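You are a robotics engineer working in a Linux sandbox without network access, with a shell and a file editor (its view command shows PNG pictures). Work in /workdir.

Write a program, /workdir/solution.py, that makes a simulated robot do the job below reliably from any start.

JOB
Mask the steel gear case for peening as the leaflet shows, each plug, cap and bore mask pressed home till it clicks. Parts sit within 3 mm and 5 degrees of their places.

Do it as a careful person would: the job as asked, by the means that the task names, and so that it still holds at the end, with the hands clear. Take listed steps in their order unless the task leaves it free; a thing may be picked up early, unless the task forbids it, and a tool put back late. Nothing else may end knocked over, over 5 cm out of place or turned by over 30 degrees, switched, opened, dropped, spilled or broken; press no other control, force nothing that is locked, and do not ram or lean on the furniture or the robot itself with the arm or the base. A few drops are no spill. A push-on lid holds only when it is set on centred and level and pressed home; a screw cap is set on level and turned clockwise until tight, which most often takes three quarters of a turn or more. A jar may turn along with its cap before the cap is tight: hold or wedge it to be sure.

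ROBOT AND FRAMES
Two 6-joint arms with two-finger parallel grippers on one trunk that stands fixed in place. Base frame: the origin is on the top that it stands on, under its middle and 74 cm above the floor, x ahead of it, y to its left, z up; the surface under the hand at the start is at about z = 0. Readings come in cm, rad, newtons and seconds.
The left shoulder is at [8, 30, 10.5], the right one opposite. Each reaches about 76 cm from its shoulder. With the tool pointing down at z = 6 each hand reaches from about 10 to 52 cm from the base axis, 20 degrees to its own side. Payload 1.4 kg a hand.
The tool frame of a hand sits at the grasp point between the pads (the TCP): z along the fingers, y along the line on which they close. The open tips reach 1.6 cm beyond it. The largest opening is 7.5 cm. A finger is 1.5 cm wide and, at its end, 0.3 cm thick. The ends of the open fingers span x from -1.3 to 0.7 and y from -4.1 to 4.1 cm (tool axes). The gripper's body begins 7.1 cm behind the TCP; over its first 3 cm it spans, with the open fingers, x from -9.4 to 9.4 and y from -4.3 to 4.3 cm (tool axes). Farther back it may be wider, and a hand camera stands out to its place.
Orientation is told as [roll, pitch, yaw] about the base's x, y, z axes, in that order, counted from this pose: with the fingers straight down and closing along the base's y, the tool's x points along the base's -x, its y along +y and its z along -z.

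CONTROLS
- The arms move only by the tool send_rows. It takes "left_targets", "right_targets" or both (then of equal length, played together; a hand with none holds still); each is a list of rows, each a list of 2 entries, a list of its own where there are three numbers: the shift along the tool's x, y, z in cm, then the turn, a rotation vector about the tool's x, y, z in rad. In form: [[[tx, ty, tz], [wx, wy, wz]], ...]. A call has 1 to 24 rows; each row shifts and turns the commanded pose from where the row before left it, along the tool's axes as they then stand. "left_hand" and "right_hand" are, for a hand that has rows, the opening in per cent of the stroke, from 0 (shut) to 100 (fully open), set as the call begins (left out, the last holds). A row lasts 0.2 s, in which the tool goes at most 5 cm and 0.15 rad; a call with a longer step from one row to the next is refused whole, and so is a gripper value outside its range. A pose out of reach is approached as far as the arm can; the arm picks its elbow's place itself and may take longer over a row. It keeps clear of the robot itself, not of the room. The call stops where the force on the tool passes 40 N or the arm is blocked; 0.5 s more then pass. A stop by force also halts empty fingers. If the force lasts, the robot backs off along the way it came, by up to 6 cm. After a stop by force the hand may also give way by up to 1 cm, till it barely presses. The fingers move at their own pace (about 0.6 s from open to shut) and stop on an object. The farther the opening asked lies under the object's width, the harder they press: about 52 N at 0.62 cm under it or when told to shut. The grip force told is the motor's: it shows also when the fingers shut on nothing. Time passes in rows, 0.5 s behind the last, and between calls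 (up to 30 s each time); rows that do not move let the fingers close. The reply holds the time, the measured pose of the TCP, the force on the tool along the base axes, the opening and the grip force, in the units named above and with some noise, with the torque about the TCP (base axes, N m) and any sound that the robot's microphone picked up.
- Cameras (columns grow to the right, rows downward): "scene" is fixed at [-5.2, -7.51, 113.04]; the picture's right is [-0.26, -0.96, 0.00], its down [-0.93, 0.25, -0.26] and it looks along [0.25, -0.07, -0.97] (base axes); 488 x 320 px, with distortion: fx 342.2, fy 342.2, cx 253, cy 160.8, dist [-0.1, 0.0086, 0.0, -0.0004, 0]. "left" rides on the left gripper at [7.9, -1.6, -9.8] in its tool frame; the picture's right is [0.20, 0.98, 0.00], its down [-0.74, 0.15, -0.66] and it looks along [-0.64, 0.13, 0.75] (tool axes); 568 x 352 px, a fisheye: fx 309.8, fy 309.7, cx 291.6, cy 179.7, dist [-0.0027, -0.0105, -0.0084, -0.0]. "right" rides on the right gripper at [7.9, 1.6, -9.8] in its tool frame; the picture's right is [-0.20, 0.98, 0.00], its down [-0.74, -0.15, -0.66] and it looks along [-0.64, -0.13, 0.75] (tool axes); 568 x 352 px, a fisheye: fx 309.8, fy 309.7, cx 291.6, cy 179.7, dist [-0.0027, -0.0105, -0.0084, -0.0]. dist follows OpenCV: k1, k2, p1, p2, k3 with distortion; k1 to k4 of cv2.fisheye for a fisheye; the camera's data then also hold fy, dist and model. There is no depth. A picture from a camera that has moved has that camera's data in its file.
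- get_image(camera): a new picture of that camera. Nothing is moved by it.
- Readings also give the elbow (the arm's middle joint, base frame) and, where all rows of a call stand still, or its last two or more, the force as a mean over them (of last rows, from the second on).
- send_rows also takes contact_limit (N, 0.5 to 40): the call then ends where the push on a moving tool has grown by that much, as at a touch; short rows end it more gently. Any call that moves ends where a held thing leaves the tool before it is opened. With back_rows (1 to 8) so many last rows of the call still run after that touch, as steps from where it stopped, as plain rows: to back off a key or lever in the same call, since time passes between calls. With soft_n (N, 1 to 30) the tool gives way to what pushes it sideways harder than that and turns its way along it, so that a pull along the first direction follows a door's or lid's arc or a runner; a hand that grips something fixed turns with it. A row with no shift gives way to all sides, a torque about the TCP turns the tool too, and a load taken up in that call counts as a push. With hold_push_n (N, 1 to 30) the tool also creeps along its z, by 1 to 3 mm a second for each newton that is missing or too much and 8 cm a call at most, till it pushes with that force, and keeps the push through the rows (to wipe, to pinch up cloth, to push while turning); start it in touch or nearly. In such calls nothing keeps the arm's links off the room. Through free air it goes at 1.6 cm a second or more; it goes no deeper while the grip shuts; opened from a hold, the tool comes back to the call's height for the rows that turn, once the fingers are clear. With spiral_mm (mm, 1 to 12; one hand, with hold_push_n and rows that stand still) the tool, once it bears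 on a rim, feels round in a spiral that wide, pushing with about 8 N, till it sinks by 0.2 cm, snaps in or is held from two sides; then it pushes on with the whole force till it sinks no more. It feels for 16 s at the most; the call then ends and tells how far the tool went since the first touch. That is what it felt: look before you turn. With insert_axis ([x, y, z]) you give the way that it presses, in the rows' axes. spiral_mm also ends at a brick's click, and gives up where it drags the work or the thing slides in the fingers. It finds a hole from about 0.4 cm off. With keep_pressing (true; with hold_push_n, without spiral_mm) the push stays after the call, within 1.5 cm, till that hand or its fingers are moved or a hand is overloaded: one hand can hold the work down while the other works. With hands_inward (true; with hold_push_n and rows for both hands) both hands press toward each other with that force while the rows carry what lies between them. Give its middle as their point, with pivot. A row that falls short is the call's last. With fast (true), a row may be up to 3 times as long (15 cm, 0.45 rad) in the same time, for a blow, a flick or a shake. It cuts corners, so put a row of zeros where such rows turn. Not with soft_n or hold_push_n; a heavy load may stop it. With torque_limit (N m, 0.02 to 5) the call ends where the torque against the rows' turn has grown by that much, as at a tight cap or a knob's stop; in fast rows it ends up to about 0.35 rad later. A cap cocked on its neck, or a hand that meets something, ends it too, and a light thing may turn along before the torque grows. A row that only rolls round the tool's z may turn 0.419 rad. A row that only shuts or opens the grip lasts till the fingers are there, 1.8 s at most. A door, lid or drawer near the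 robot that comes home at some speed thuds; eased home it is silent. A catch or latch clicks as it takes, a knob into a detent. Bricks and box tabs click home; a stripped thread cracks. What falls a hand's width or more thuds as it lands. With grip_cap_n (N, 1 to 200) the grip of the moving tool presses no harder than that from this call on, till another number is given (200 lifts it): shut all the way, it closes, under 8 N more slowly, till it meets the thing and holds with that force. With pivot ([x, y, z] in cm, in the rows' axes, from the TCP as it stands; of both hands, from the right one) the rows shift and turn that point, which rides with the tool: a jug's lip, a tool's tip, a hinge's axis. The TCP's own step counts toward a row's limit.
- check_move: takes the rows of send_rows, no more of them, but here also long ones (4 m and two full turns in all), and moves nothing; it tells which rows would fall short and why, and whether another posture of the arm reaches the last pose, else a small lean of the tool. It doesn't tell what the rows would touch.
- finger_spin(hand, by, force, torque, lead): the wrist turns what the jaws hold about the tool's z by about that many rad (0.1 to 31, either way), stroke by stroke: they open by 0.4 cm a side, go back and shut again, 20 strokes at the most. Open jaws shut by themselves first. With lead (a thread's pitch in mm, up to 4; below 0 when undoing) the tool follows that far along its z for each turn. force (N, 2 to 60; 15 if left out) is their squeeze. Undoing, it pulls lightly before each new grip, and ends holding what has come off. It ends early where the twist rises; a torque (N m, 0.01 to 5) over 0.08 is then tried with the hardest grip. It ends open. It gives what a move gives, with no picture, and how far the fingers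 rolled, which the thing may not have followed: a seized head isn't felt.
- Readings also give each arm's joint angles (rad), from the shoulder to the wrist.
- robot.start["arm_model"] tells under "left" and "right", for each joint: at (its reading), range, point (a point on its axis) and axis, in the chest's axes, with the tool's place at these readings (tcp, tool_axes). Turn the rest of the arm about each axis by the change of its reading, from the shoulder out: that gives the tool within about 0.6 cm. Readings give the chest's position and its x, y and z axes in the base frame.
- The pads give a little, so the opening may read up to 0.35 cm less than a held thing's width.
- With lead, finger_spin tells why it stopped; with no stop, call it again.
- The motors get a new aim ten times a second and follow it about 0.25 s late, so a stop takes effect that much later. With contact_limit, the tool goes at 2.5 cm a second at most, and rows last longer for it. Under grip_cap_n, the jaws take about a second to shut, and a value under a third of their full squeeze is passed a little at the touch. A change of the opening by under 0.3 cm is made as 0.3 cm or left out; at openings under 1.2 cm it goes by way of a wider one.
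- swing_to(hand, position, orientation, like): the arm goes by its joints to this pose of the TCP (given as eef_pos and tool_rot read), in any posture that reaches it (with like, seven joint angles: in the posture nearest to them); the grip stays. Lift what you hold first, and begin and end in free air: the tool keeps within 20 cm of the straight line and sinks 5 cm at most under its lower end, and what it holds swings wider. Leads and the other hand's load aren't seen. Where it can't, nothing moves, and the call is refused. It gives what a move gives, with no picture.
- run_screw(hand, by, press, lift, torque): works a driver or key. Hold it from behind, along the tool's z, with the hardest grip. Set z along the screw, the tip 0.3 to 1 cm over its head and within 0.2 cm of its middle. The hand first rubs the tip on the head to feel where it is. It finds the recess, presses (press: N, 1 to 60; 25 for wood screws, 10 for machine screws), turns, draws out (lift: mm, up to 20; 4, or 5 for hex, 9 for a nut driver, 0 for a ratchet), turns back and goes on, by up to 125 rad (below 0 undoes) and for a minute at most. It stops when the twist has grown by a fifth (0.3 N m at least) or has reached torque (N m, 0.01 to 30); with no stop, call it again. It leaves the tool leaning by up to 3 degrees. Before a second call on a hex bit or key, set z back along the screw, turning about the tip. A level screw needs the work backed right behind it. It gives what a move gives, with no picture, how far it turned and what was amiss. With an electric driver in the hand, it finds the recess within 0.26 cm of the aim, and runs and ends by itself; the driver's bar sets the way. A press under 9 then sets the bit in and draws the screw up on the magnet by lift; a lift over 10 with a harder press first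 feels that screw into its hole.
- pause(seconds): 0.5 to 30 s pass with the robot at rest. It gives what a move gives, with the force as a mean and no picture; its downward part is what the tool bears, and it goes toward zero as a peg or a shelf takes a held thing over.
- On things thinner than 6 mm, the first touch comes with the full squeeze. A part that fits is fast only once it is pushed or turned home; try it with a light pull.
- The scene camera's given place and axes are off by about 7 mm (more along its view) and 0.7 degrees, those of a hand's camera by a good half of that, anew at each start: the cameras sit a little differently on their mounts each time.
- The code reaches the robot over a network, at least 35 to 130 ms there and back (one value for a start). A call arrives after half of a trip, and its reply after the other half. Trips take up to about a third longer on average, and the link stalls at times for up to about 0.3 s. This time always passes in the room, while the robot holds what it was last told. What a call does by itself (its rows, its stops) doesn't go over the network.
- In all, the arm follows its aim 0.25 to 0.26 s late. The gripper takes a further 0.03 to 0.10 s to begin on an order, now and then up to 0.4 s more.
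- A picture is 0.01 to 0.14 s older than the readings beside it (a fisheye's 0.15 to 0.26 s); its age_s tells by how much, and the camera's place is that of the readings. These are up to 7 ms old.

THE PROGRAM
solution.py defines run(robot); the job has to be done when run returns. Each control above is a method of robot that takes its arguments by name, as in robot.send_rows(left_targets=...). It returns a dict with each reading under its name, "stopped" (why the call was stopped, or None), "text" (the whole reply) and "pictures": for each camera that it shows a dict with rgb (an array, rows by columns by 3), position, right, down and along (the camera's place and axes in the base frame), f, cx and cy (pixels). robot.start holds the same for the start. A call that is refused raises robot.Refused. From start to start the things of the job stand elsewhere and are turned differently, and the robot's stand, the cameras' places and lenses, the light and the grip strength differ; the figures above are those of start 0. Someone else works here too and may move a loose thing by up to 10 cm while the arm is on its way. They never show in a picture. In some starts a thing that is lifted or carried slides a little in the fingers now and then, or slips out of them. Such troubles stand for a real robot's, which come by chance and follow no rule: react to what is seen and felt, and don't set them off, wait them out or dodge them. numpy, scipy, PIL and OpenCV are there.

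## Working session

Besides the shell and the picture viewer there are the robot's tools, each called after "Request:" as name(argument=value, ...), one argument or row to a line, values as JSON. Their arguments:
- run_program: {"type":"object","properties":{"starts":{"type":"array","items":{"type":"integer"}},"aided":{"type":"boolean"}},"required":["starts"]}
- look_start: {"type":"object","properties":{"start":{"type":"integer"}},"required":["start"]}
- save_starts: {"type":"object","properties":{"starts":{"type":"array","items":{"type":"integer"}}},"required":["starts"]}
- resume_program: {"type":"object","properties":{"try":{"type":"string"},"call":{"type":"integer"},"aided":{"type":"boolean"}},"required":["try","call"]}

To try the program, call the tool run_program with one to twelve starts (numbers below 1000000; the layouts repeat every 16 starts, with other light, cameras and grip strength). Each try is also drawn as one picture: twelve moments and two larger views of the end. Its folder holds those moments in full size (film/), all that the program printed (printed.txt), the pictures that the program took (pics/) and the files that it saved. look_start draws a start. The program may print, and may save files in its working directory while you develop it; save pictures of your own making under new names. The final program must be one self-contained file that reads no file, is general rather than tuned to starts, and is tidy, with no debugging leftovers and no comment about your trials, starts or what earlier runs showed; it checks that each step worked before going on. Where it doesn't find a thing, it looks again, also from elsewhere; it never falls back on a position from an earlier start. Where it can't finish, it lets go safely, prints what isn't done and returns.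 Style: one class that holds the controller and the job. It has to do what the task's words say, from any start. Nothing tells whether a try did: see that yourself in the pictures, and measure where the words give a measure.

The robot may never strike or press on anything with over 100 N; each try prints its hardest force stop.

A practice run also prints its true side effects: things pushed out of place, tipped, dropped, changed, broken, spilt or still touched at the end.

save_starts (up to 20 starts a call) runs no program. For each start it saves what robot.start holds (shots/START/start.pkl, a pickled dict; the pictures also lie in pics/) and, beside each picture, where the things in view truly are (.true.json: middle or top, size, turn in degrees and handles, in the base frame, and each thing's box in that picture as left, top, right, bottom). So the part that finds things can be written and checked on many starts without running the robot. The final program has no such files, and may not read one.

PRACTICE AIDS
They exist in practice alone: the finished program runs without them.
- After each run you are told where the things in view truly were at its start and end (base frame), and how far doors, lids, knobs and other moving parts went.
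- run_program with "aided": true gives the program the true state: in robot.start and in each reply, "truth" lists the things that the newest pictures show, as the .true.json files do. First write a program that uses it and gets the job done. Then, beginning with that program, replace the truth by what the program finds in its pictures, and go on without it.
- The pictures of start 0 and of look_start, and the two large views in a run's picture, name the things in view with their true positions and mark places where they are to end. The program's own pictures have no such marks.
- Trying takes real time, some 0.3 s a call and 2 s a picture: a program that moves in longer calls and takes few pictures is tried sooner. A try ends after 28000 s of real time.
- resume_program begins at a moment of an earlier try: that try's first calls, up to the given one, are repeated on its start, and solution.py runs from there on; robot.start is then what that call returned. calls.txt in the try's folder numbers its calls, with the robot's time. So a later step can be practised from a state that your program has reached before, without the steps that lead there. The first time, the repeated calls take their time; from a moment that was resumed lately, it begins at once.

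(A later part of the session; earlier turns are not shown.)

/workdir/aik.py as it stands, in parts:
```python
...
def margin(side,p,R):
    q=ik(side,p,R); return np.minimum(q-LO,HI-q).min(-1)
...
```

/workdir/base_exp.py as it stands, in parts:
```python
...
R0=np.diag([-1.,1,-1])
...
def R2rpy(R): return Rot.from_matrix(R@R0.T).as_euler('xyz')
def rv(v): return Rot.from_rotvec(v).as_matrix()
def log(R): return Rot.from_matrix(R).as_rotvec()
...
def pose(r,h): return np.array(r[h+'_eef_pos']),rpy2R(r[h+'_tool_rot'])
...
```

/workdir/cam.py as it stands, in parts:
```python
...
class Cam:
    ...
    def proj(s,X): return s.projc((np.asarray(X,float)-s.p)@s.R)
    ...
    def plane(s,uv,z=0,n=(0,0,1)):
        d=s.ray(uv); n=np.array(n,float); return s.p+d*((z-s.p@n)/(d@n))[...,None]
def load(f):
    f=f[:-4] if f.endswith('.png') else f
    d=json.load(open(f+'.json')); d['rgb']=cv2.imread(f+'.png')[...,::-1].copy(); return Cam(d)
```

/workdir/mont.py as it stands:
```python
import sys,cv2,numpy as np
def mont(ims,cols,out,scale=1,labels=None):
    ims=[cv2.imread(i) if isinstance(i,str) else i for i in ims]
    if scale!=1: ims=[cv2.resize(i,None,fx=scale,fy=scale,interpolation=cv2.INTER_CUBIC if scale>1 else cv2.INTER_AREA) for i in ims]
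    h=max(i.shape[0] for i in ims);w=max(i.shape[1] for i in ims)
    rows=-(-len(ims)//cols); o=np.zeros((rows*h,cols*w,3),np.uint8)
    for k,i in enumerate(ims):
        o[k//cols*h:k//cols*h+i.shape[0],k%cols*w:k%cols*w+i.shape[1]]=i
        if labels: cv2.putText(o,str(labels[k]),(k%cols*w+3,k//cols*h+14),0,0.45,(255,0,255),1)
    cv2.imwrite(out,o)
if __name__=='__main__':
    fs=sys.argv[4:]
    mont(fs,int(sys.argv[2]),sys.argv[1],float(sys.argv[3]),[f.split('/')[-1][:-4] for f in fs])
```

```bash
cd /workdir; cat >> base_exp.py <<'E'
def Rz(a): return rv([0,0,a])
SIDE={'left':1,'right':-1}
E
sed -n '3,/^if __name__/p' aik.py | head -n -1 | sed 's/^def ik/def aik/; s/q=ik(/q=aik(/' >> base_exp.py; cat base_exp.py > solution.py; cat >> solution.py <<'E'
def run(robot):
    t0=time.time(); log_=[]
    truth=robot.start['truth']
    cur={h:pose(robot.start,h) for h in SIDE}
    def sw(h,p,R):
        try: r=robot.swing_to(hand=h,position=list(map(float,p)),orientation=list(map(float,R2rpy(R))))
        except robot.Refused as e: print('refused',h,p,e); return
        cur[h]=(np.array(p,float),R); last[0]=r; return r
    last=[robot.start]
    def pic(c,tag):
        r=robot.get_image(camera=c); log_.append(dict(tag=tag,cam=c,pic=r['pictures'][c],truth=r['truth'],read={k:v for k,v in last[0].items() if k not in('pictures','text','truth')})); return r
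    def az(h,p): return np.arctan2(p[1]-30*SIDE[h],p[0]-6)
    sw('left',[20,45,12],Rz(0.7)@R0); sw('right',[20,-45,12],Rz(-0.7)@R0)
    r=pic('scene','scene')
    things={(t['name'],tuple(t['centre'])):t for t in truth+r['truth']}
    r=pic('left','home'); things.update({(t['name'],tuple(t['centre'])):t for t in r['truth']})
    r=pic('right','home'); things.update({(t['name'],tuple(t['centre'])):t for t in r['truth']})
    case=[t for t in things.values() if t['name'].startswith('steel')]
    cc=np.array(case[0]['centre']) if case else np.array([33,-12,2.5])
    for h in SIDE:
        done={}
        for t in things.values():
            n=t['name'].split()[0]; c=np.array(t['centre'])
            if n in('steel','mask','leaflet') or done.get(n,0)>=1: continue
            rr=np.hypot(c[0]-6,c[1]-30*SIDE[h])
            if not 15<rr<42 or c[0]>44: continue
            a=az(h,c); y=np.radians(t['yaw'])+np.pi/2
            y=a+(y-a+np.pi/2)%np.pi-np.pi/2
            done[n]=1
            sw(h,[c[0],c[1],10],Rz(y)@R0)
            sw(h,[c[0],c[1],7.5 if n in('large','small') else 5],Rz(y)@R0); pic(h,n)
            sw(h,[c[0],c[1],10],Rz(y)@R0)
        for d in([0,0],[-6,9],[6,9],[-6,-9],[6,-9],[6,0]):
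            p=cc+[d[0],d[1],0];p[2]=9; R=Rz(az(h,p)*0.7)@R0
            if margin(SIDE[h],p,R)>0.05 and sw(h,p,R): pic(h,'case')
        sw(h,[20,45*SIDE[h],12],Rz(0.7*SIDE[h])@R0)
    pickle.dump(log_,open('log.pkl','wb'))
    print('real',time.time()-t0,t0%10000,len(log_))
E
```

```text
(no output)
```

Request:
run_program(
  starts=[3,4,5,12],
  aided=true,
)

```text
start 3: the program ran to its end; ended at 37 s after 47 calls; force stops 0; side effects: none; picture: runs/005_start3/film.png
truly, at the start (base frame, cm): large bore mask middle [24.5, 15.0, 1.7], turned -6.0 degrees; small bore mask middle [38.5, -44.6, 1.7], turned -90.0 degrees; red masking plug middle [45.4, 8.3, 0.7], turned 92.0 degrees; red masking plug middle [42.5, 19.2, 0.7], turned 21.0 degrees; red masking plug middle [27.8, -64.4, 0.7], turned -84.0 degrees; red masking plug middle [34.7, -50.8, 0.7], turned 151.0 degrees; red masking plug middle [45.5, -51.9, 0.7], turned 142.0 degrees; yellow masking plug middle [43.3, -8.6, 1.0], turned 133.0 degrees; yellow masking plug middle [26.7, 23.0, 1.0], turned -160.0 degrees; yellow masking plug middle [16.3, -19.8, 1.0], turned 76.0 degrees; yellow masking plug middle [46.6, -65.3, 1.0], turned -9.0 degrees; blue masking cap middle [35.2, -9.2, 0.6], turned 179.0 degrees; blue masking cap middle [43.3, 0.9, 0.7], turned -13.0 degrees; blue masking cap middle [16.7, -52.3, 0.6], turned 175.0 degrees; blue masking cap middle [44.3, -24.0, 0.7], turned -141.0 degrees; white masking cap middle [20.4, -63.4, 0.7], turned 157.0 degrees
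truly, at the end (base frame, cm): large bore mask middle [24.5, 15.0, 1.7], turned -6.0 degrees; small bore mask middle [38.5, -44.6, 1.7], turned -90.0 degrees; red masking plug middle [14.1, -28.5, 0.8], turned -71.0 degrees; red masking plug middle [27.8, -64.4, 0.7], turned -84.0 degrees; red masking plug middle [34.7, -50.8, 0.7], turned 151.0 degrees; red masking plug middle [45.5, -51.9, 0.7], turned 142.0 degrees; yellow masking plug middle [43.3, -8.6, 1.0], turned 133.0 degrees; yellow masking plug middle [26.7, 23.0, 1.0], turned -160.0 degrees; yellow masking plug middle [16.3, -19.8, 1.0], turned 76.0 degrees; yellow masking plug middle [46.6, -65.3, 1.0], turned -9.0 degrees; blue masking cap middle [35.2, -9.2, 0.6], turned 179.0 degrees; blue masking cap middle [16.7, -52.3, 0.6], turned 175.0 degrees; blue masking cap middle [44.3, -24.0, 0.7], turned -141.0 degrees; white masking cap middle [20.4, -63.4, 0.7], turned 157.0 degrees; mask holder middle [24.5, -51.9, 1.2], turned -97.0 degrees; steel gear case middle [32.5, -26.0, 2.5], turned -90.0 degrees
real 71.70542407035828 4877.927148103714 16

start 4: the program ran to its end; ended at 42 s after 55 calls; force stops 0; side effects: none; picture: runs/005_start4/film.png
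truly, at the start (base frame, cm): large bore mask middle [46.0, 20.8, 1.7], turned -26.0 degrees; small bore mask middle [20.0, -62.5, 1.7], turned 13.0 degrees; red masking plug middle [18.0, -18.6, 0.7], turned 140.0 degrees; red masking plug middle [45.7, -3.3, 0.7], turned 38.0 degrees; red masking plug middle [31.1, 24.8, 0.7], turned 162.0 degrees; red masking plug middle [45.1, -49.0, 0.7], turned -134.0 degrees; red masking plug middle [46.4, -27.6, 0.7], turned -16.0 degrees; red masking plug middle [25.2, -33.6, 0.7], turned -121.0 degrees; yellow masking plug middle [17.7, 10.2, 1.0], turned 32.0 degrees; yellow masking plug middle [16.6, 28.2, 1.0], turned 62.0 degrees; yellow masking plug middle [46.4, -15.5, 1.0], turned 52.0 degrees; yellow masking plug middle [17.0, -55.1, 1.0], turned -76.0 degrees; blue masking cap middle [42.9, 9.9, 0.7], turned -8.0 degrees; blue masking cap middle [37.7, 14.8, 2.3], turned 142.0 degrees; blue masking cap middle [21.8, -29.1, 0.7], turned -162.0 degrees; blue masking cap middle [19.6, -25.1, 0.7], turned 19.0 degrees
truly, at the end (base frame, cm): large bore mask middle [46.0, 20.8, 1.7], turned -26.0 degrees; small bore mask middle [20.0, -62.5, 1.7], turned 13.0 degrees; red masking plug middle [18.0, -18.6, 0.7], turned 140.0 degrees; red masking plug middle [45.7, -3.3, 0.7], turned 38.0 degrees; red masking plug middle [31.1, 24.8, 0.7], turned 162.0 degrees; red masking plug middle [45.1, -49.0, 0.7], turned -134.0 degrees; red masking plug middle [46.4, -27.6, 0.7], turned -16.0 degrees; red masking plug middle [25.2, -33.6, 0.7], turned -121.0 degrees; yellow masking plug middle [17.7, 10.2, 1.0], turned 32.0 degrees; yellow masking plug middle [16.6, 28.2, 1.0], turned 62.0 degrees; yellow masking plug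 middle [46.4, -15.5, 1.0], turned 52.0 degrees; yellow masking plug middle [17.0, -55.1, 1.0], turned -76.0 degrees; blue masking cap middle [42.9, 9.9, 0.7], turned -8.0 degrees; blue masking cap middle [37.7, 14.8, 2.3], turned 142.0 degrees; blue masking cap middle [21.8, -29.1, 0.7], turned -162.0 degrees; blue masking cap middle [19.6, -25.1, 0.7], turned 19.0 degrees
real 81.3223352432251 4877.264909505844 18

start 5: the program ran to its end; ended at 41 s after 51 calls; force stops 0; side effects: none; picture: runs/005_start5/film.png
truly, at the start (base frame, cm): large bore mask middle [31.5, 15.4, 1.7], turned 94.0 degrees; small bore mask middle [35.0, -75.9, 1.7], turned -180.0 degrees; red masking plug middle [41.1, 9.3, 0.7], turned -76.0 degrees; red masking plug middle [10.4, 7.6, 0.7], turned -175.0 degrees; red masking plug middle [14.7, 13.4, 0.7], turned -179.0 degrees; red masking plug middle [16.0, -55.9, 0.7], turned 126.0 degrees; red masking plug middle [45.9, -48.3, 0.7], turned -57.0 degrees; red masking plug middle [12.1, -43.7, 0.7], turned 68.0 degrees; yellow masking plug middle [39.6, -8.5, 1.0], turned -84.0 degrees; yellow masking plug middle [11.8, -7.7, 1.0], turned 126.0 degrees; yellow masking plug middle [45.3, -38.0, 1.0], turned -36.0 degrees; yellow masking plug middle [28.6, -61.4, 1.0], turned -101.0 degrees; blue masking cap middle [37.9, -0.5, 0.6], turned -50.0 degrees; blue masking cap middle [28.1, 22.7, 0.7], turned -47.0 degrees; blue masking cap middle [26.2, -67.1, 0.7], turned 0.0 degrees; blue masking cap middle [31.9, -45.4, 2.2], turned 57.0 degrees
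truly, at the end (base frame, cm): large bore mask middle [31.5, 15.4, 1.7], turned 94.0 degrees; small bore mask middle [35.0, -75.9, 1.7], turned -180.0 degrees; red masking plug middle [41.1, 9.3, 0.7], turned -76.0 degrees; red masking plug middle [10.4, 7.6, 0.7], turned -175.0 degrees; red masking plug middle [14.7, 13.4, 0.7], turned -179.0 degrees; red masking plug middle [16.0, -55.9, 0.7], turned 126.0 degrees; red masking plug middle [45.9, -48.3, 0.7], turned -57.0 degrees; red masking plug middle [12.1, -43.7, 0.7], turned 68.0 degrees; yellow masking plug middle [39.6, -8.5, 1.0], turned -84.0 degrees; yellow masking plug middle [11.8, -7.7, 1.0], turned 126.0 degrees; yellow masking plug middle [45.3, -38.0, 1.0], turned -36.0 degrees; yellow masking plug middle [28.6, -61.4, 1.0], turned -101.0 degrees; blue masking cap middle [37.9, -0.5, 0.6], turned -50.0 degrees; blue masking cap middle [28.1, 22.7, 0.7], turned -47.0 degrees; blue masking cap middle [26.2, -67.1, 0.7], turned 0.0 degrees; blue masking cap middle [31.9, -45.4, 2.2], turned 57.0 degrees
real 80.02542638778687 4877.825161457062 17

start 12: the program ran to its end; ended at 29 s after 39 calls; force stops 0; side effects: none; picture: runs/005_start12/film.png
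truly, at the start (base frame, cm): large bore mask middle [34.2, 26.6, 1.7], turned -39.0 degrees; small bore mask middle [17.0, -24.2, 1.7], turned -15.0 degrees; red masking plug middle [31.8, 16.7, 0.7], turned 47.0 degrees; red masking plug middle [45.0, -5.9, 0.7], turned -78.0 degrees; red masking plug middle [40.8, -65.2, 0.7], turned -82.0 degrees; red masking plug middle [16.1, -46.2, 0.7], turned 168.0 degrees; yellow masking plug middle [43.6, 0.5, 1.0], turned -115.0 degrees; yellow masking plug middle [44.8, -13.3, 1.0], turned -15.0 degrees; yellow masking plug middle [45.0, -18.1, 1.0], turned 159.0 degrees; yellow masking plug middle [44.9, -53.4, 1.0], turned -176.0 degrees; blue masking cap middle [22.2, 8.8, 0.7], turned 176.0 degrees; blue masking cap middle [23.0, 2.2, 0.7], turned -114.0 degrees; blue masking cap middle [30.2, -60.4, 0.7], turned 111.0 degrees; blue masking cap middle [39.9, -47.7, 0.7], turned 40.0 degrees; white masking cap middle [33.0, -67.2, 0.9], turned 110.0 degrees; steel gear case middle [32.5, -21.0, 2.5], turned -90.0 degrees
truly, at the end (base frame, cm): large bore mask middle [34.2, 26.6, 1.7], turned -39.0 degrees; small bore mask middle [17.0, -24.2, 1.7], turned -15.0 degrees; red masking plug middle [14.1, -17.8, 0.7], turned -102.0 degrees; red masking plug middle [31.8, 16.7, 0.7], turned 47.0 degrees; red masking plug middle [45.0, -5.9, 0.7], turned -78.0 degrees; red masking plug middle [18.8, -11.1, 0.7], turned -21.0 degrees; red masking plug middle [40.8, -65.2, 0.7], turned -82.0 degrees; red masking plug middle [16.1, -46.2, 0.7], turned 168.0 degrees; yellow masking plug middle [43.6, 0.5, 1.0], turned -115.0 degrees; yellow masking plug middle [44.8, -13.3, 1.0], turned -15.0 degrees; yellow masking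 plug middle [45.0, -18.1, 1.0], turned 159.0 degrees; yellow masking plug middle [44.9, -53.4, 1.0], turned -176.0 degrees; blue masking cap middle [22.2, 8.8, 0.7], turned 176.0 degrees; blue masking cap middle [23.0, 2.2, 0.7], turned -114.0 degrees; blue masking cap middle [30.2, -60.4, 0.7], turned 111.0 degrees; blue masking cap middle [39.9, -47.7, 0.7], turned 40.0 degrees
real 61.418978691101074 4877.677563428879 14
```

```bash
cd /workdir; ls runs
```

```text
002_start1
003_start0
004_start4
005_start12
005_start3
005_start4
005_start5
```

```bash
cd /workdir; cat > dat.py <<'E'
import pickle,glob,numpy as np,cv2
from cam import *
from mont import mont
np.set_printoptions(precision=3,suppress=True,linewidth=170)
def logs(pat):
    out=[]
    for d in sorted(glob.glob(pat)):
        for e in pickle.load(open(d+'/log.pkl','rb')):
            e['run']=d; e['c']=Cam(e['pic']); out.append(e)
    return out
E
python3 - <<'E'
from dat import *
L=logs('runs/005_*')
ims=[];lab=[]
for i,e in enumerate(L):
    if e['tag'] in('red','yellow','blue','white','large','small'):
        ims.append(e['c'].rgb[20:140,230:350,::-1] if e['tag'] not in('large','small') else cv2.resize(e['c'].rgb[0:200,190:390,::-1],(120,120)));lab.append(f"{i}")
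mont(ims,7,'tmp/a.png',2,lab)
ims=[e['c'].rgb[...,::-1] for e in L if e['tag']=='case'];lab=[i for i,e in enumerate(L) if e['tag']=='case']
print(lab)
mont(ims[::2][:16],4,'tmp/b.png',0.7,lab[::2])
E
```

```text
[8, 9, 10, 11, 12, 13, 24, 25, 26, 27, 28, 29, 37, 43, 44, 45, 46, 47, 55, 60, 61, 62, 63, 64]
```

View /workdir/tmp/a.png

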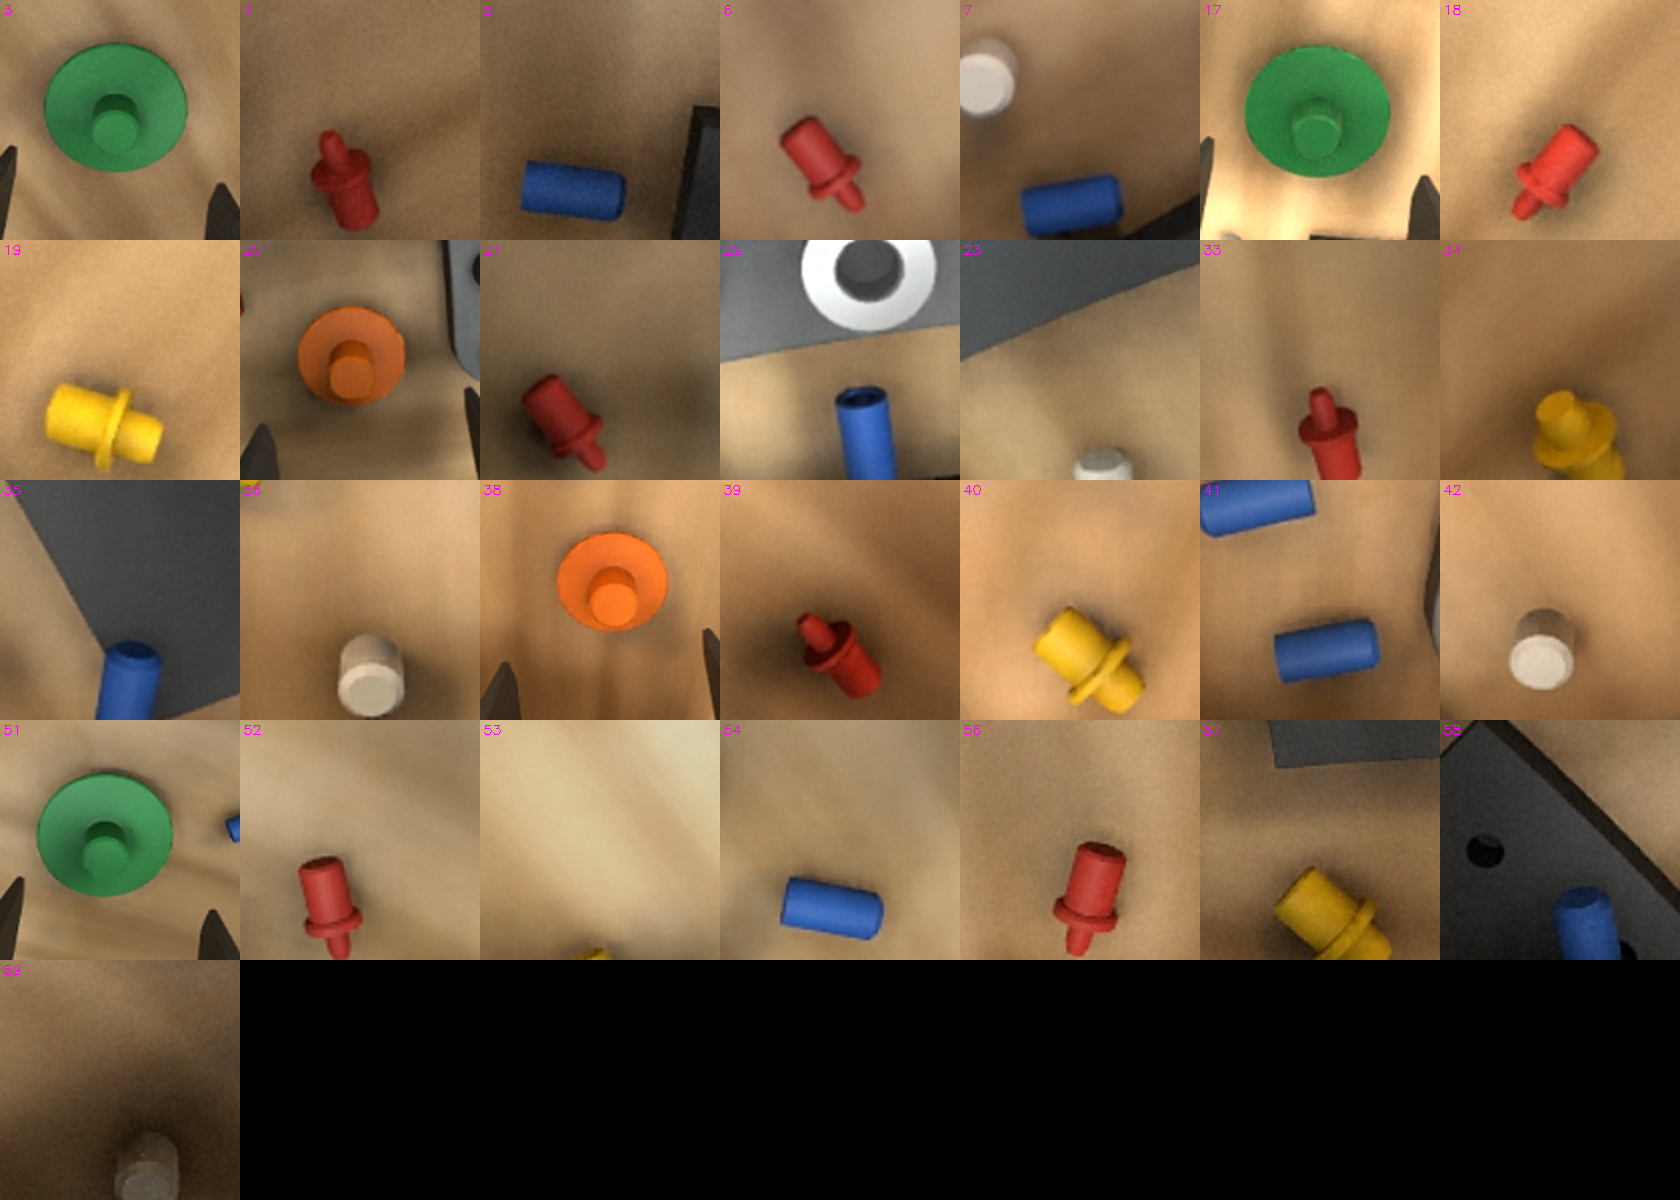

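View /workdir/tmp/b.png

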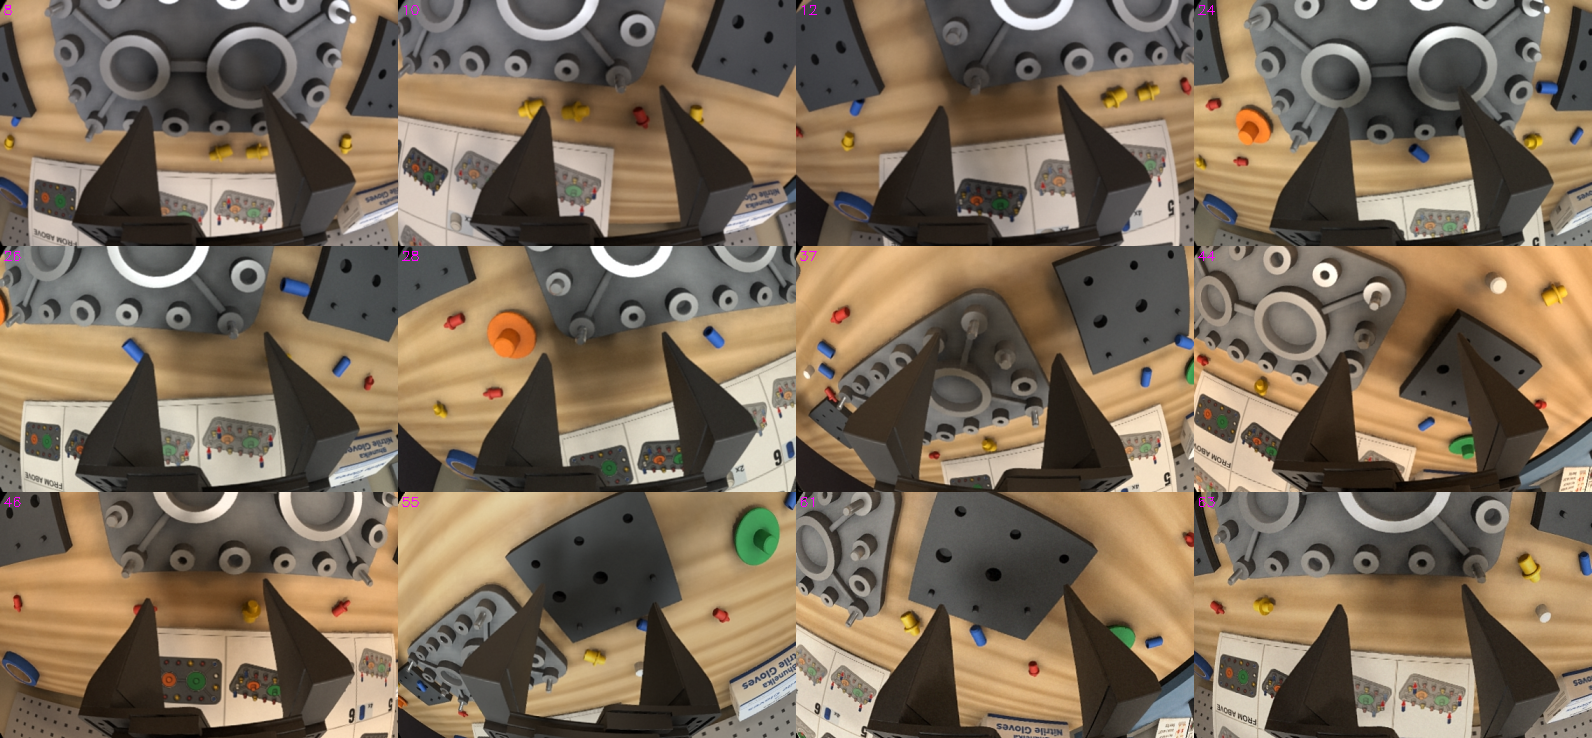

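```bash
cd /workdir; python3 - <<'E'
from dat import *
c=load('runs/003_start0/pics/028_right')
pts=np.array([(1008,166),(1065,152),(1130,137),(1201,125),(1276,115),(1351,104),(1361,168),(1368,218),(1026,217),(1047,262),(1125,297),(1179,290),(1236,286),(1294,278),(1113,229),(1255,206)],float)
uv=(pts-[795,0]+0.5)/1.4-0.5
X=c.plane(uv,3.0); m=(X[0]+X[5])/2; print(X-[X[14:,0].mean(),m[1],0], X[14:,0].mean(),m[1])
im=c.rgb[...,::-1]
cv2.imwrite('tmp/a.png',cv2.resize(load('runs/003_start0/pics/030_right').rgb[10:270,0:370,::-1],None,fx=4,fy=4,interpolation=cv2.INTER_CUBIC))
E
```

```text
[[ -6.409 -10.641   3.   ]
 [ -6.327  -6.473   3.   ]
 [ -6.309  -2.265   3.   ]
 [ -6.165   1.92    3.   ]
 [ -6.008   6.209   3.   ]
 [ -6.076  10.641   3.   ]
 [ -1.652  11.187   3.   ]
 [  2.417  11.756   3.   ]
 [ -2.354 -11.186   3.   ]
 [  1.844 -11.448   3.   ]
 [  6.501  -6.748   3.   ]
 [  6.535  -2.426   3.   ]
 [  6.965   1.851   3.   ]
 [  7.033   6.23    3.   ]
 [ -0.03   -5.423   3.   ]
 [  0.03    4.162   3.   ]] 32.4082796614377 -24.58989722415386
```

View /workdir/tmp/a.png

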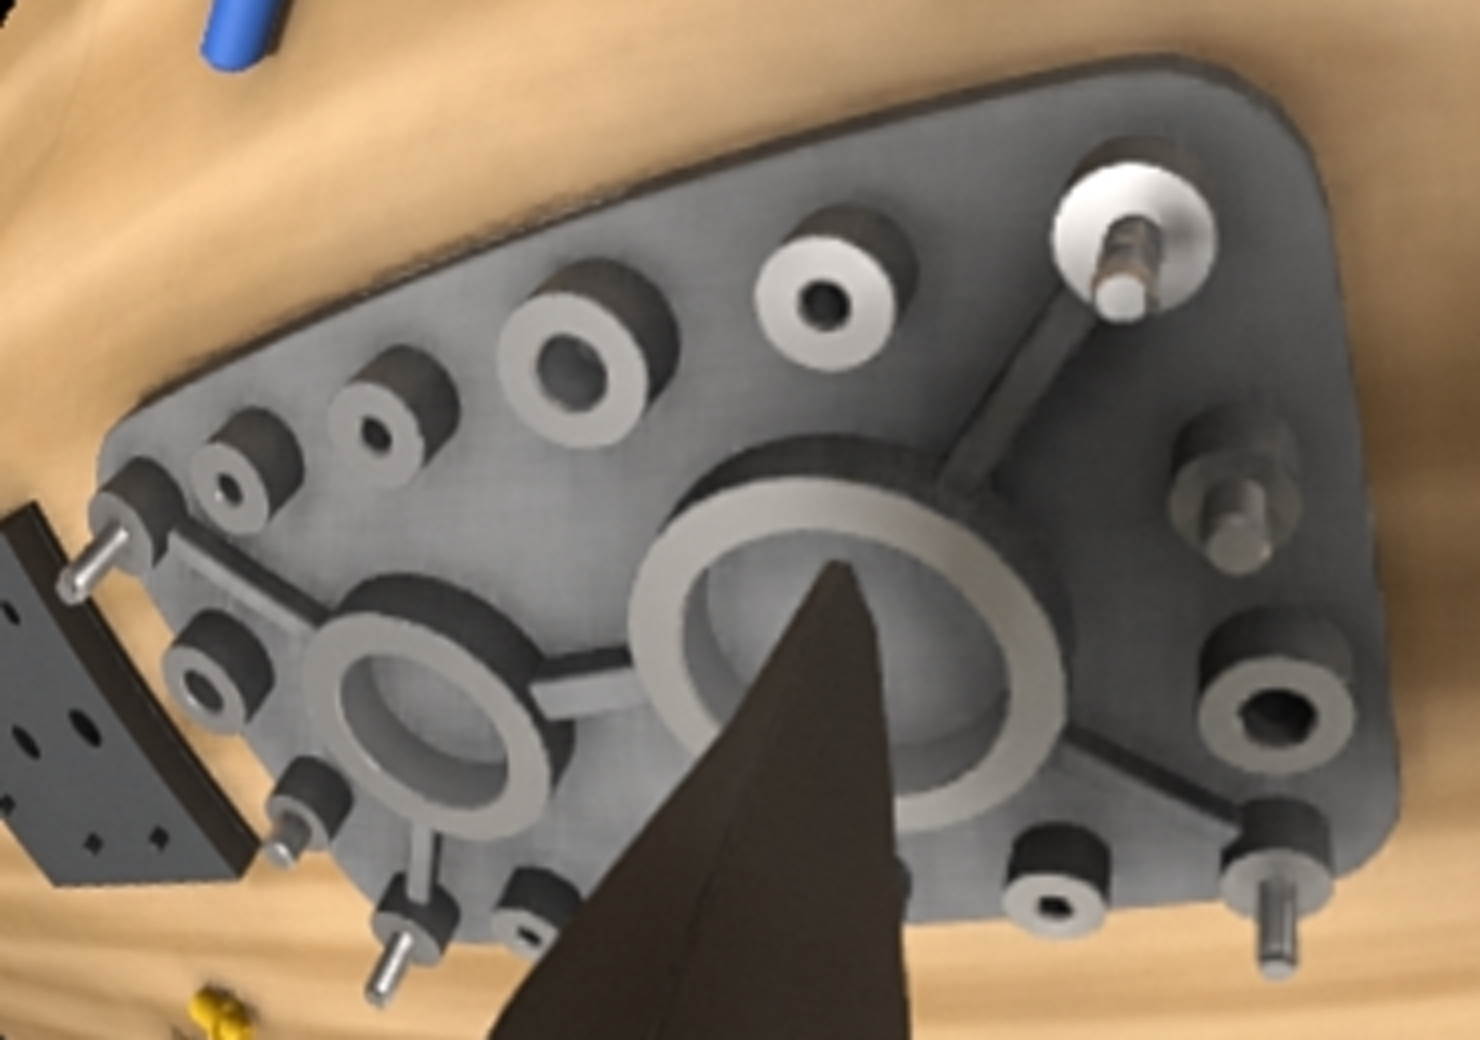

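```bash
cd /workdir; cat > casefit.py <<'E'
from dat import *
from kin import rv
from scipy.optimize import least_squares
from scipy.ndimage import map_coordinates
import copy
names=dict(xr=6.4,y1=2.15,y2=6.45,y3=10.8,ye=11.4,xe=2.1,yb=4.2,ys=-5.4,zb=3.0,zbore=3.0,zp=1.6,zd=4.0,zs=5.0,rr=1.0,hr=0.35,ry=1.3,hy=0.6,rs=1.05,rd=1.0,ps=0.27,pd=0.36,Rb=3.7,hb=2.8,Rs=2.9,hs=2.0,rc=2.0,ox=0.,oy=0.)
def circles(m):
    C=[]
    for sx in(-1,1):
        for y,t in zip([-m['y3'],-m['y2'],-m['y1'],m['y1'],m['y2'],m['y3']],'srryrs'):
            C.append((t,sx*m['xr'],-sx*y))
        C.append(('d',sx*m['xe'],-sx*m['ye']));C.append(('y',sx*m['xe'],sx*m['ye']))
    out=[]
    for t,x,y in C:
        out.append((x,y,m['zb'],m['r'+t]))
        if t in'ry': out.append((x,y,m['zb'],m['h'+t]))
        else: out.append((x,y,m['z'+t],m['p'+t]))
    out+=[(0,m['yb'],m['zbore'],m['Rb']),(0,m['yb'],m['zbore'],m['hb']),(0,m['ys'],m['zbore'],m['Rs']),(0,m['ys'],m['zbore'],m['hs'])]
    return out
NS=[24 if c[3]>0.9 else 12 for c in circles(names)][:-4]+[60]*4
def points(m):
    P=[];T=[];I=[]
    for i,((x,y,z,r),n) in enumerate(zip(circles(m),NS)):
        a=np.arange(n)*2*np.pi/n
        P.append(np.c_[x+r*np.cos(a),y+r*np.sin(a),np.full(n,z)]);T.append(np.c_[-np.sin(a),np.cos(a),0*a]);I+=[i]*n
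    X,Y,rc=8.4,13.6,m['rc']
    for s in(-1,1):
        t=np.linspace(-11,11,30);P.append(np.c_[0*t+s*X+m['ox'],t,0*t+m['zp']]);T.append(np.tile([0,s,0],(30,1)));I+=[99]*30
        t=np.linspace(-6,6,16);P.append(np.c_[t,0*t+s*Y+m['oy'],0*t+m['zp']]);T.append(np.tile([-s,0,0],(16,1)));I+=[99]*16
        for s2 in(-1,1):
            a=np.linspace(0.2,1.37,5);P.append(np.c_[s*(X-rc+rc*np.cos(a)),s2*(Y-rc+rc*np.sin(a)),0*a+m['zp']]);T.append(np.c_[-s*np.sin(a),s2*np.cos(a),0*a]*s*s2);I+=[99]*5
    return np.vstack(P),np.vstack(T),np.array(I)
def moved(c,d):
    c=copy.copy(c);c.p=c.p+d[:3];c.R=rv(d[3:])@c.R;return c
def grads(rgb,s):
    g=cv2.GaussianBlur(np.sqrt(rgb.astype(np.float32).mean(2)+5),(0,0),s)
    return cv2.Sobel(g,cv2.CV_32F,1,0)/8,cv2.Sobel(g,cv2.CV_32F,0,1)/8
def samp(im,uv): return map_coordinates(im,[uv[...,1],uv[...,0]],order=1,cval=0)
def normals(c,P,T):
    uv=c.proj(P);t=c.proj(P+0.01*T)-uv;t/=np.linalg.norm(t,axis=1)[:,None];return uv,np.c_[t[:,1],-t[:,0]]
def fingers(c,h):
    m=np.zeros(c.rgb.shape[:2],np.uint8)
    for poly in([(210,140),(226,170),(240,300),(400,300),(370,115),(385,115),(420,180),(520,255),(480,352),(100,352),(105,280),(185,180)],):
        p=np.array(poly)
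        if h=='left': p[:,0]=583-p[:,0]
        cv2.fillPoly(m,[p],1)
    return cv2.dilate(m,np.ones((17,17),np.uint8))
def search(c,G,P,T,occ,w):
    uv,n=normals(c,P,T)
    ok=(uv[:,0]>6)&(uv[:,0]<561)&(uv[:,1]>6)&(uv[:,1]<345);ok&=samp(occ.astype(np.float32),uv)<0.5
    s=np.arange(-w,w+0.01,0.25);q=uv[:,None]+n[:,None]*s[:,None]
    g=np.abs(samp(G[0],q)*n[:,:1]+samp(G[1],q)*n[:,1:])
    k=g.argmax(1);ok&=(k>0)&(k<len(s)-1);k=np.clip(k,1,len(s)-2);i=np.arange(len(k))
    a,b,d=g[i,k-1],g[i,k],g[i,k+1];off=s[k]+0.25*0.5*(a-d)/(a-2*b+d-1e-9)
    ok&=b>0.12
    return ok,uv+n*off[:,None],n,b
def fit(c,h,m,org,coarse=True):
    P,T,I=points(m);P=P+org;occ=fingers(c,h)
    if coarse:
        G=grads(c.rgb,2.0);best=(-1,)
        for dz in(-1.2,-0.6,0,0.6,1.2):
          for yaw in(-0.04,0,0.04):
            c1=moved(c,np.array([0,0,dz,0,0,yaw]));uv,n=normals(c1,P,T)
            ok=(uv[:,0]>0)&(uv[:,0]<567)&(uv[:,1]>0)&(uv[:,1]<351)&(I<99);uv=uv[ok];n=n[ok]
            d=np.mgrid[-42:43:3,-42:43:3].reshape(2,-1).T;q=np.round(uv[None]+d[:,None]).astype(int)
            x=np.clip(q[...,0],0,567);y=np.clip(q[...,1],0,351)
            sc=(np.minimum(np.abs(G[0][y,x]*n[:,0]+G[1][y,x]*n[:,1]),0.3)-np.minimum(np.abs(G[0][y,x]*n[:,1]-G[1][y,x]*n[:,0]),0.3))*(1-occ[y,x])
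            sc=sc.sum(1);k=sc.argmax()
            if sc[k]>best[0]:best=(sc[k],c1,P[ok],uv+d[k])
        c0=best[1];r=least_squares(lambda d:np.r_[(moved(c0,d).proj(best[2])-best[3]).ravel(),d[:3]*10,d[3:]*100],np.zeros(6));c=moved(c0,r.x)
    for w,s in[(7,1.5),(5,1.2),(4,1),(3,0.8),(2,0.7),(2,0.7)][0 if coarse else 3:]:
        ok,q,n,b=search(c,grads(c.rgb,s),P,T,occ,w);wt=np.minimum(b[ok],0.6)/0.6
        r=least_squares(lambda d:np.r_[((moved(c,d).proj(P[ok])-q[ok])*n[ok]).sum(1)*wt,d[:3]*.1,d[3:]],np.zeros(6),loss='cauchy',f_scale=w/6);c=moved(c,r.x)
    res=((c.proj(P[ok])-q[ok])*n[ok]).sum(1)
    return c,ok,q,n,b,res
def draw(c,m,org,k=2):
    im=cv2.resize(c.rgb[...,::-1],None,fx=k,fy=k,interpolation=cv2.INTER_CUBIC)
    for u in (c.proj(points(m)[0]+org)+0.5)*k-0.5: cv2.circle(im,tuple(np.round(u*8).astype(int)),8,(0,0,255),-1,cv2.LINE_AA,3)
    return im
if __name__=='__main__':
    L=logs('runs/005_*');org={'12':[32.5,-21,0],'3':[32.5,-26,0],'4':[32.5,-10,0],'5':[32.5,-25,0]}
    V=[(load(f'runs/003_start0/pics/{k:03d}_right'),'right',np.array([32.5,-25,0])) for k in(0,23,26,28,30,32,34)]
    V+=[(e['c'],e['cam'],np.array(org[e['run'].split('start')[1]])) for e in L if e['tag']=='case' and e['run'][-1] in'23']
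    m=dict(names);F=[fit(c,h,m,o) for c,h,o in V]
    keys=[k for k in m if k not in()]
    for it in range(5):
        good=[i for i,f in enumerate(F) if (np.abs(f[5])<0.7).sum()>150]
        def res(x):
            mm=dict(zip(keys,x));P=points(mm)[0];out=[(mm['zs']-5)*np.ones(1)*100]
            for j,i in enumerate(good):
                c,ok,q,n,b,_=F[i];out.append(((moved(c,x[len(keys)+6*j:][:6]).proj(P[ok]+V[i][2])-q[ok])*n[ok]).sum(1)*np.minimum(b[ok],0.6)/0.6)
            return np.concatenate(out)
        r=least_squares(res,np.r_[[m[k] for k in keys],np.zeros(6*len(good))],loss='cauchy',f_scale=0.4,max_nfev=12)
        m=dict(zip(keys,r.x))
        for j,i in enumerate(good): F[i]=(moved(F[i][0],r.x[len(keys)+6*j:][:6]),)+F[i][1:]
        F=[fit(F[i][0] if i in good else V[i][0],V[i][1],m,V[i][2],i not in good) for i in range(len(V))]
        print(len(good),{k:round(float(v),3) for k,v in m.items()})
    from kin import log
    for f,v in zip(F,V): print(len(f[5]),round(np.median(np.abs(f[5])),2),f[0].p-v[0].p,np.degrees(log(f[0].R@v[0].R.T)))
    pickle.dump(m,open('tmp/model.pkl','wb'))
    mont([draw(F[i][0],m,V[i][2]) for i in(1,4,6,7)],2,'tmp/a.png',0.75)
E
time python3 casefit.py
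```

```text
18 {'xr': 6.416, 'y1': 2.201, 'y2': 6.604, 'y3': 11.01, 'ye': 11.611, 'xe': 2.104, 'yb': 4.483, 'ys': -5.411, 'zb': 2.976, 'zbore': 2.982, 'zp': 1.507, 'zd': 4.082, 'zs': 5.017, 'rr': 1.029, 'hr': 0.339, 'ry': 1.332, 'hy': 0.627, 'rs': 1.084, 'rd': 0.976, 'ps': 0.29, 'pd': 0.41, 'Rb': 3.873, 'hb': 2.917, 'Rs': 3.066, 'hs': 2.104, 'rc': 1.788, 'ox': 0.001, 'oy': -0.003}
18 {'xr': 6.412, 'y1': 2.206, 'y2': 6.617, 'y3': 11.032, 'ye': 11.627, 'xe': 2.101, 'yb': 4.509, 'ys': -5.41, 'zb': 2.962, 'zbore': 2.969, 'zp': 1.493, 'zd': 4.084, 'zs': 5.0, 'rr': 1.032, 'hr': 0.338, 'ry': 1.334, 'hy': 0.63, 'rs': 1.087, 'rd': 0.976, 'ps': 0.295, 'pd': 0.418, 'Rb': 3.888, 'hb': 2.933, 'Rs': 3.085, 'hs': 2.124, 'rc': 1.828, 'ox': -0.0, 'oy': -0.007}
18 {'xr': 6.409, 'y1': 2.205, 'y2': 6.614, 'y3': 11.027, 'ye': 11.622, 'xe': 2.1, 'yb': 4.507, 'ys': -5.407, 'zb': 2.963, 'zbore': 2.97, 'zp': 1.48, 'zd': 4.084, 'zs': 5.0, 'rr': 1.032, 'hr': 0.338, 'ry': 1.334, 'hy': 0.629, 'rs': 1.087, 'rd': 0.975, 'ps': 0.296, 'pd': 0.417, 'Rb': 3.886, 'hb': 2.931, 'Rs': 3.083, 'hs': 2.123, 'rc': 2.117, 'ox': 0.007, 'oy': -0.009}
18 {'xr': 6.409, 'y1': 2.205, 'y2': 6.614, 'y3': 11.027, 'ye': 11.622, 'xe': 2.1, 'yb': 4.507, 'ys': -5.407, 'zb': 2.962, 'zbore': 2.97, 'zp': 1.479, 'zd': 4.083, 'zs': 5.0, 'rr': 1.032, 'hr': 0.338, 'ry': 1.334, 'hy': 0.629, 'rs': 1.087, 'rd': 0.975, 'ps': 0.296, 'pd': 0.417, 'Rb': 3.886, 'hb': 2.931, 'Rs': 3.083, 'hs': 2.123, 'rc': 2.57, 'ox': 0.007, 'oy': -0.008}
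18 {'xr': 6.408, 'y1': 2.205, 'y2': 6.612, 'y3': 11.025, 'ye': 11.619, 'xe': 2.099, 'yb': 4.506, 'ys': -5.406, 'zb': 2.963, 'zbore': 2.971, 'zp': 1.479, 'zd': 4.084, 'zs': 5.0, 'rr': 1.032, 'hr': 0.338, 'ry': 1.334, 'hy': 0.629, 'rs': 1.087, 'rd': 0.975, 'ps': 0.296, 'pd': 0.417, 'Rb': 3.885, 'hb': 2.931, 'Rs': 3.083, 'hs': 2.123, 'rc': 2.628, 'ox': 0.009, 'oy': -0.008}
378 0.22 [0.436 1.176 0.844] [-1.347  2.918  0.394]
656 0.24 [0.549 0.862 0.841] [-2.058  2.774  0.258]
513 0.21 [0.129 0.803 0.598] [-1.937  2.901  0.068]
605 0.2 [0.509 0.793 0.76 ] [-2.209  2.31   0.22 ]
689 0.23 [0.615 0.678 0.617] [-2.837  2.09   0.229]
633 0.22 [0.449 1.143 0.812] [-1.324  3.079  0.447]
160 0.22 [0.52  0.671 0.385] [-2.869  1.683  0.261]
559 0.25 [-0.171 -0.078  0.124] [ 1.335 -1.244  0.703]
680 0.23 [-0.18   0.01   0.103] [ 1.478 -0.549  0.832]
364 0.22 [-0.229 -0.055  0.08 ] [ 1.395 -1.073  0.808]
686 0.26 [-0.191 -0.153  0.102] [ 1.123 -1.979  0.769]
340 0.23 [-0.297 -0.268 -0.025] [ 1.035 -2.123  0.845]
420 0.23 [-0.239 -0.241  0.064] [ 1.377 -1.581  0.902]
564 0.21 [ 0.439 -0.829  0.392] [0.415 2.182 3.246]
728 0.23 [ 0.8   -1.011  0.324] [-0.753  2.004  3.304]
401 0.25 [ 0.6   -0.923  0.394] [-0.265  1.805  3.449]
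673 0.23 [ 0.186 -0.456  0.313] [1.383 1.775 3.37 ]
343 0.22 [ 0.12  -0.706  0.321] [1.139 1.395 3.184]
445 0.23 [ 0.326 -0.832  0.403] [0.471 1.706 3.445]
real	0m25.458s
user	0m31.844s
sys	0m0.464s
```

View /workdir/tmp/a.png

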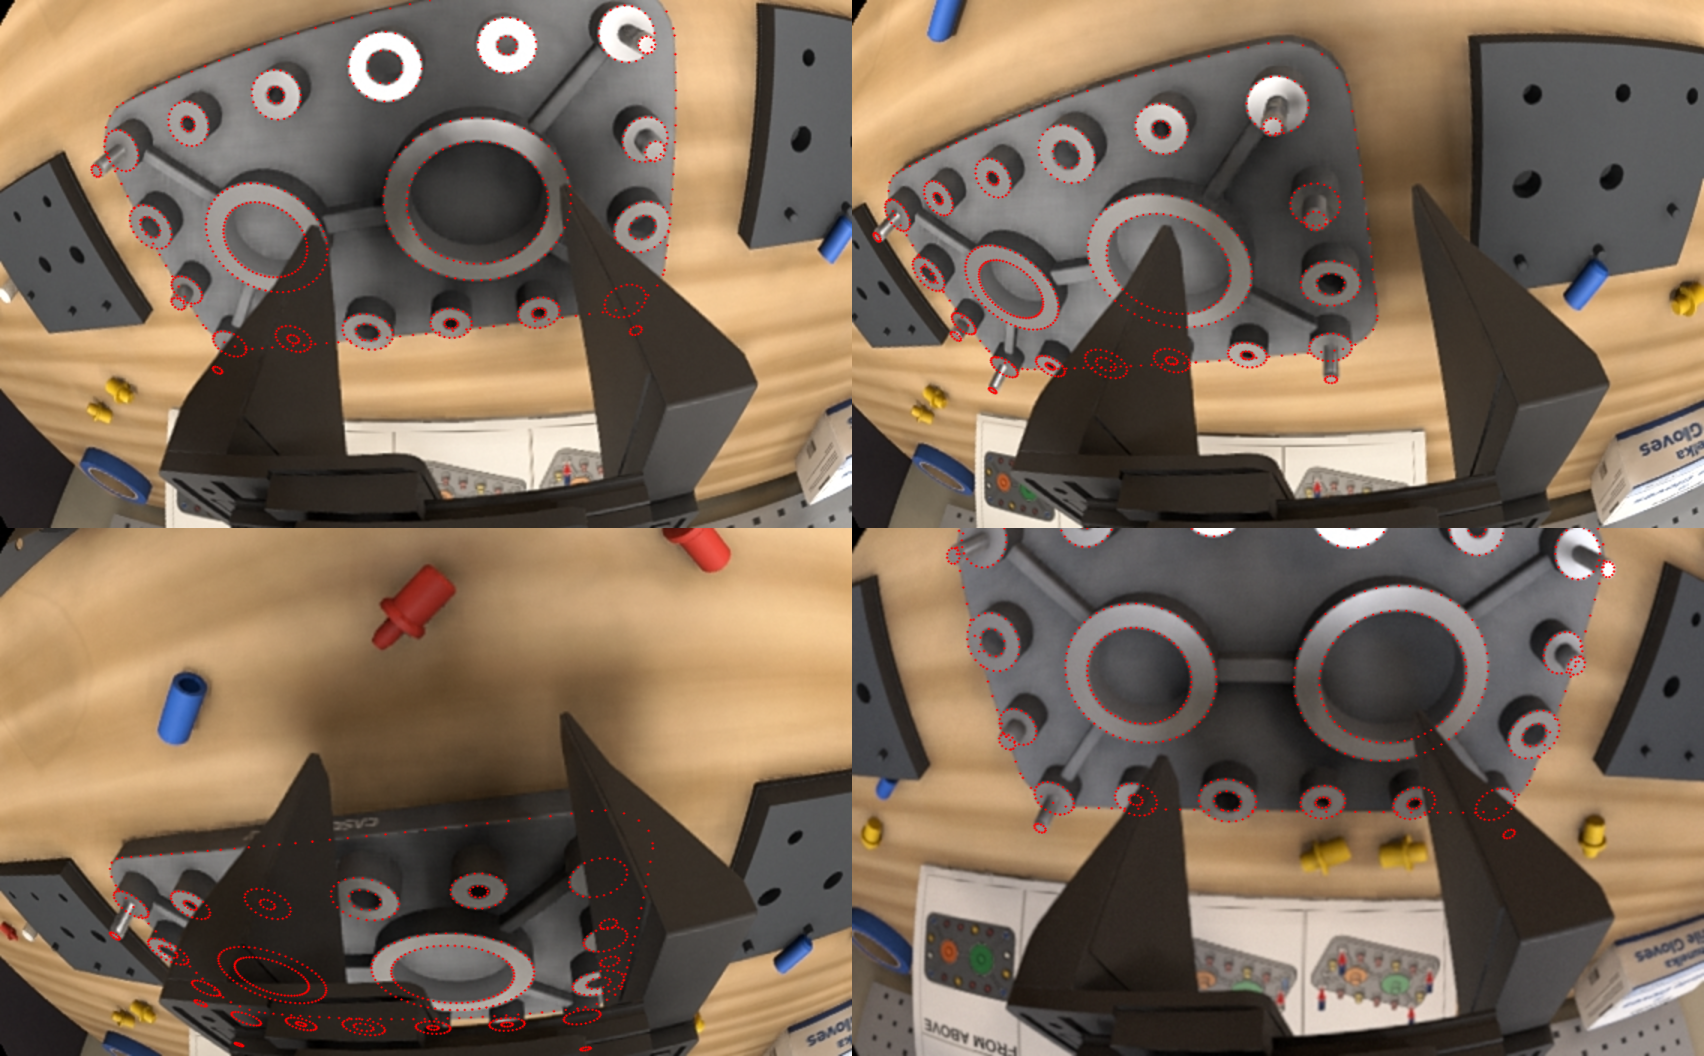

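```bash
cd /workdir; cat base_exp.py > solution.py; cat >> solution.py <<'E'
def run(robot):
    log_=[]; last=[robot.start]; rng=np.random.default_rng(1)
    def sw(h,p,R):
        try: r=robot.swing_to(hand=h,position=list(map(float,p)),orientation=list(map(float,R2rpy(R))))
        except robot.Refused as e: print('refused',h,p,e); return
        last[0]=r; return r
    def pic(c,tag):
        r=robot.get_image(camera=c); log_.append(dict(tag=tag,cam=c,pic=r['pictures'][c],truth=r['truth'],read={k:v for k,v in last[0].items() if k not in('pictures','text','truth')})); return r
    sw('left',[20,45,12],Rz(0.7)@R0); sw('right',[20,-45,12],Rz(-0.7)@R0)
    r=pic('scene','scene')
    c=[t['centre'] for t in r['truth'] if t['name'].startswith('steel')]
    cc=np.array(c[0]) if c else np.array([32.5,-8,2.5])
    body=np.array([[x,y,z] for x,z in[(0.7,1.6),(0.7,-6),(-9.4,-5.2),(-9.4,-7.5),(-7.5,-20),(-1,-20)] for y in(-4.3,4.3)]+[[9.4,y,z] for y in(-3,3) for z in(-8,-11.5)])
    for h in SIDE:
        n=0
        while n<16:
            R=rv(np.r_[rng.normal(0,0.3,2),0])@Rz(rng.uniform(-3,3))@R0
            look=cc+np.r_[rng.uniform(-5,5),rng.uniform(-9,9),0]
            p=look-R@(np.array([7.9,0,-9.8])+np.array([-0.55,0,0.83])*rng.uniform(20,26))
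            B=p+body@R.T
            if margin(SIDE[h],p,R)<0.1 or B[:,2].min()<7.5 or B[:,0].max()>47 or p[0]<18: continue
            if not sw(h,p,R): continue
            n+=1
            last[0]=robot.send_rows(**{h+'_targets':[Z]})
            pic(h,'case')
            if n%2==0:
                d=rng.normal(0,0.4,3)
                last[0]=robot.send_rows(**{h+'_targets':[[list(d),[0,0,0]],Z]}); pic(h,'case')
        sw(h,[20,45*SIDE[h],12],Rz(0.7*SIDE[h])@R0)
    pickle.dump(log_,open('log.pkl','wb'))
E
```

```text
(no output)
```

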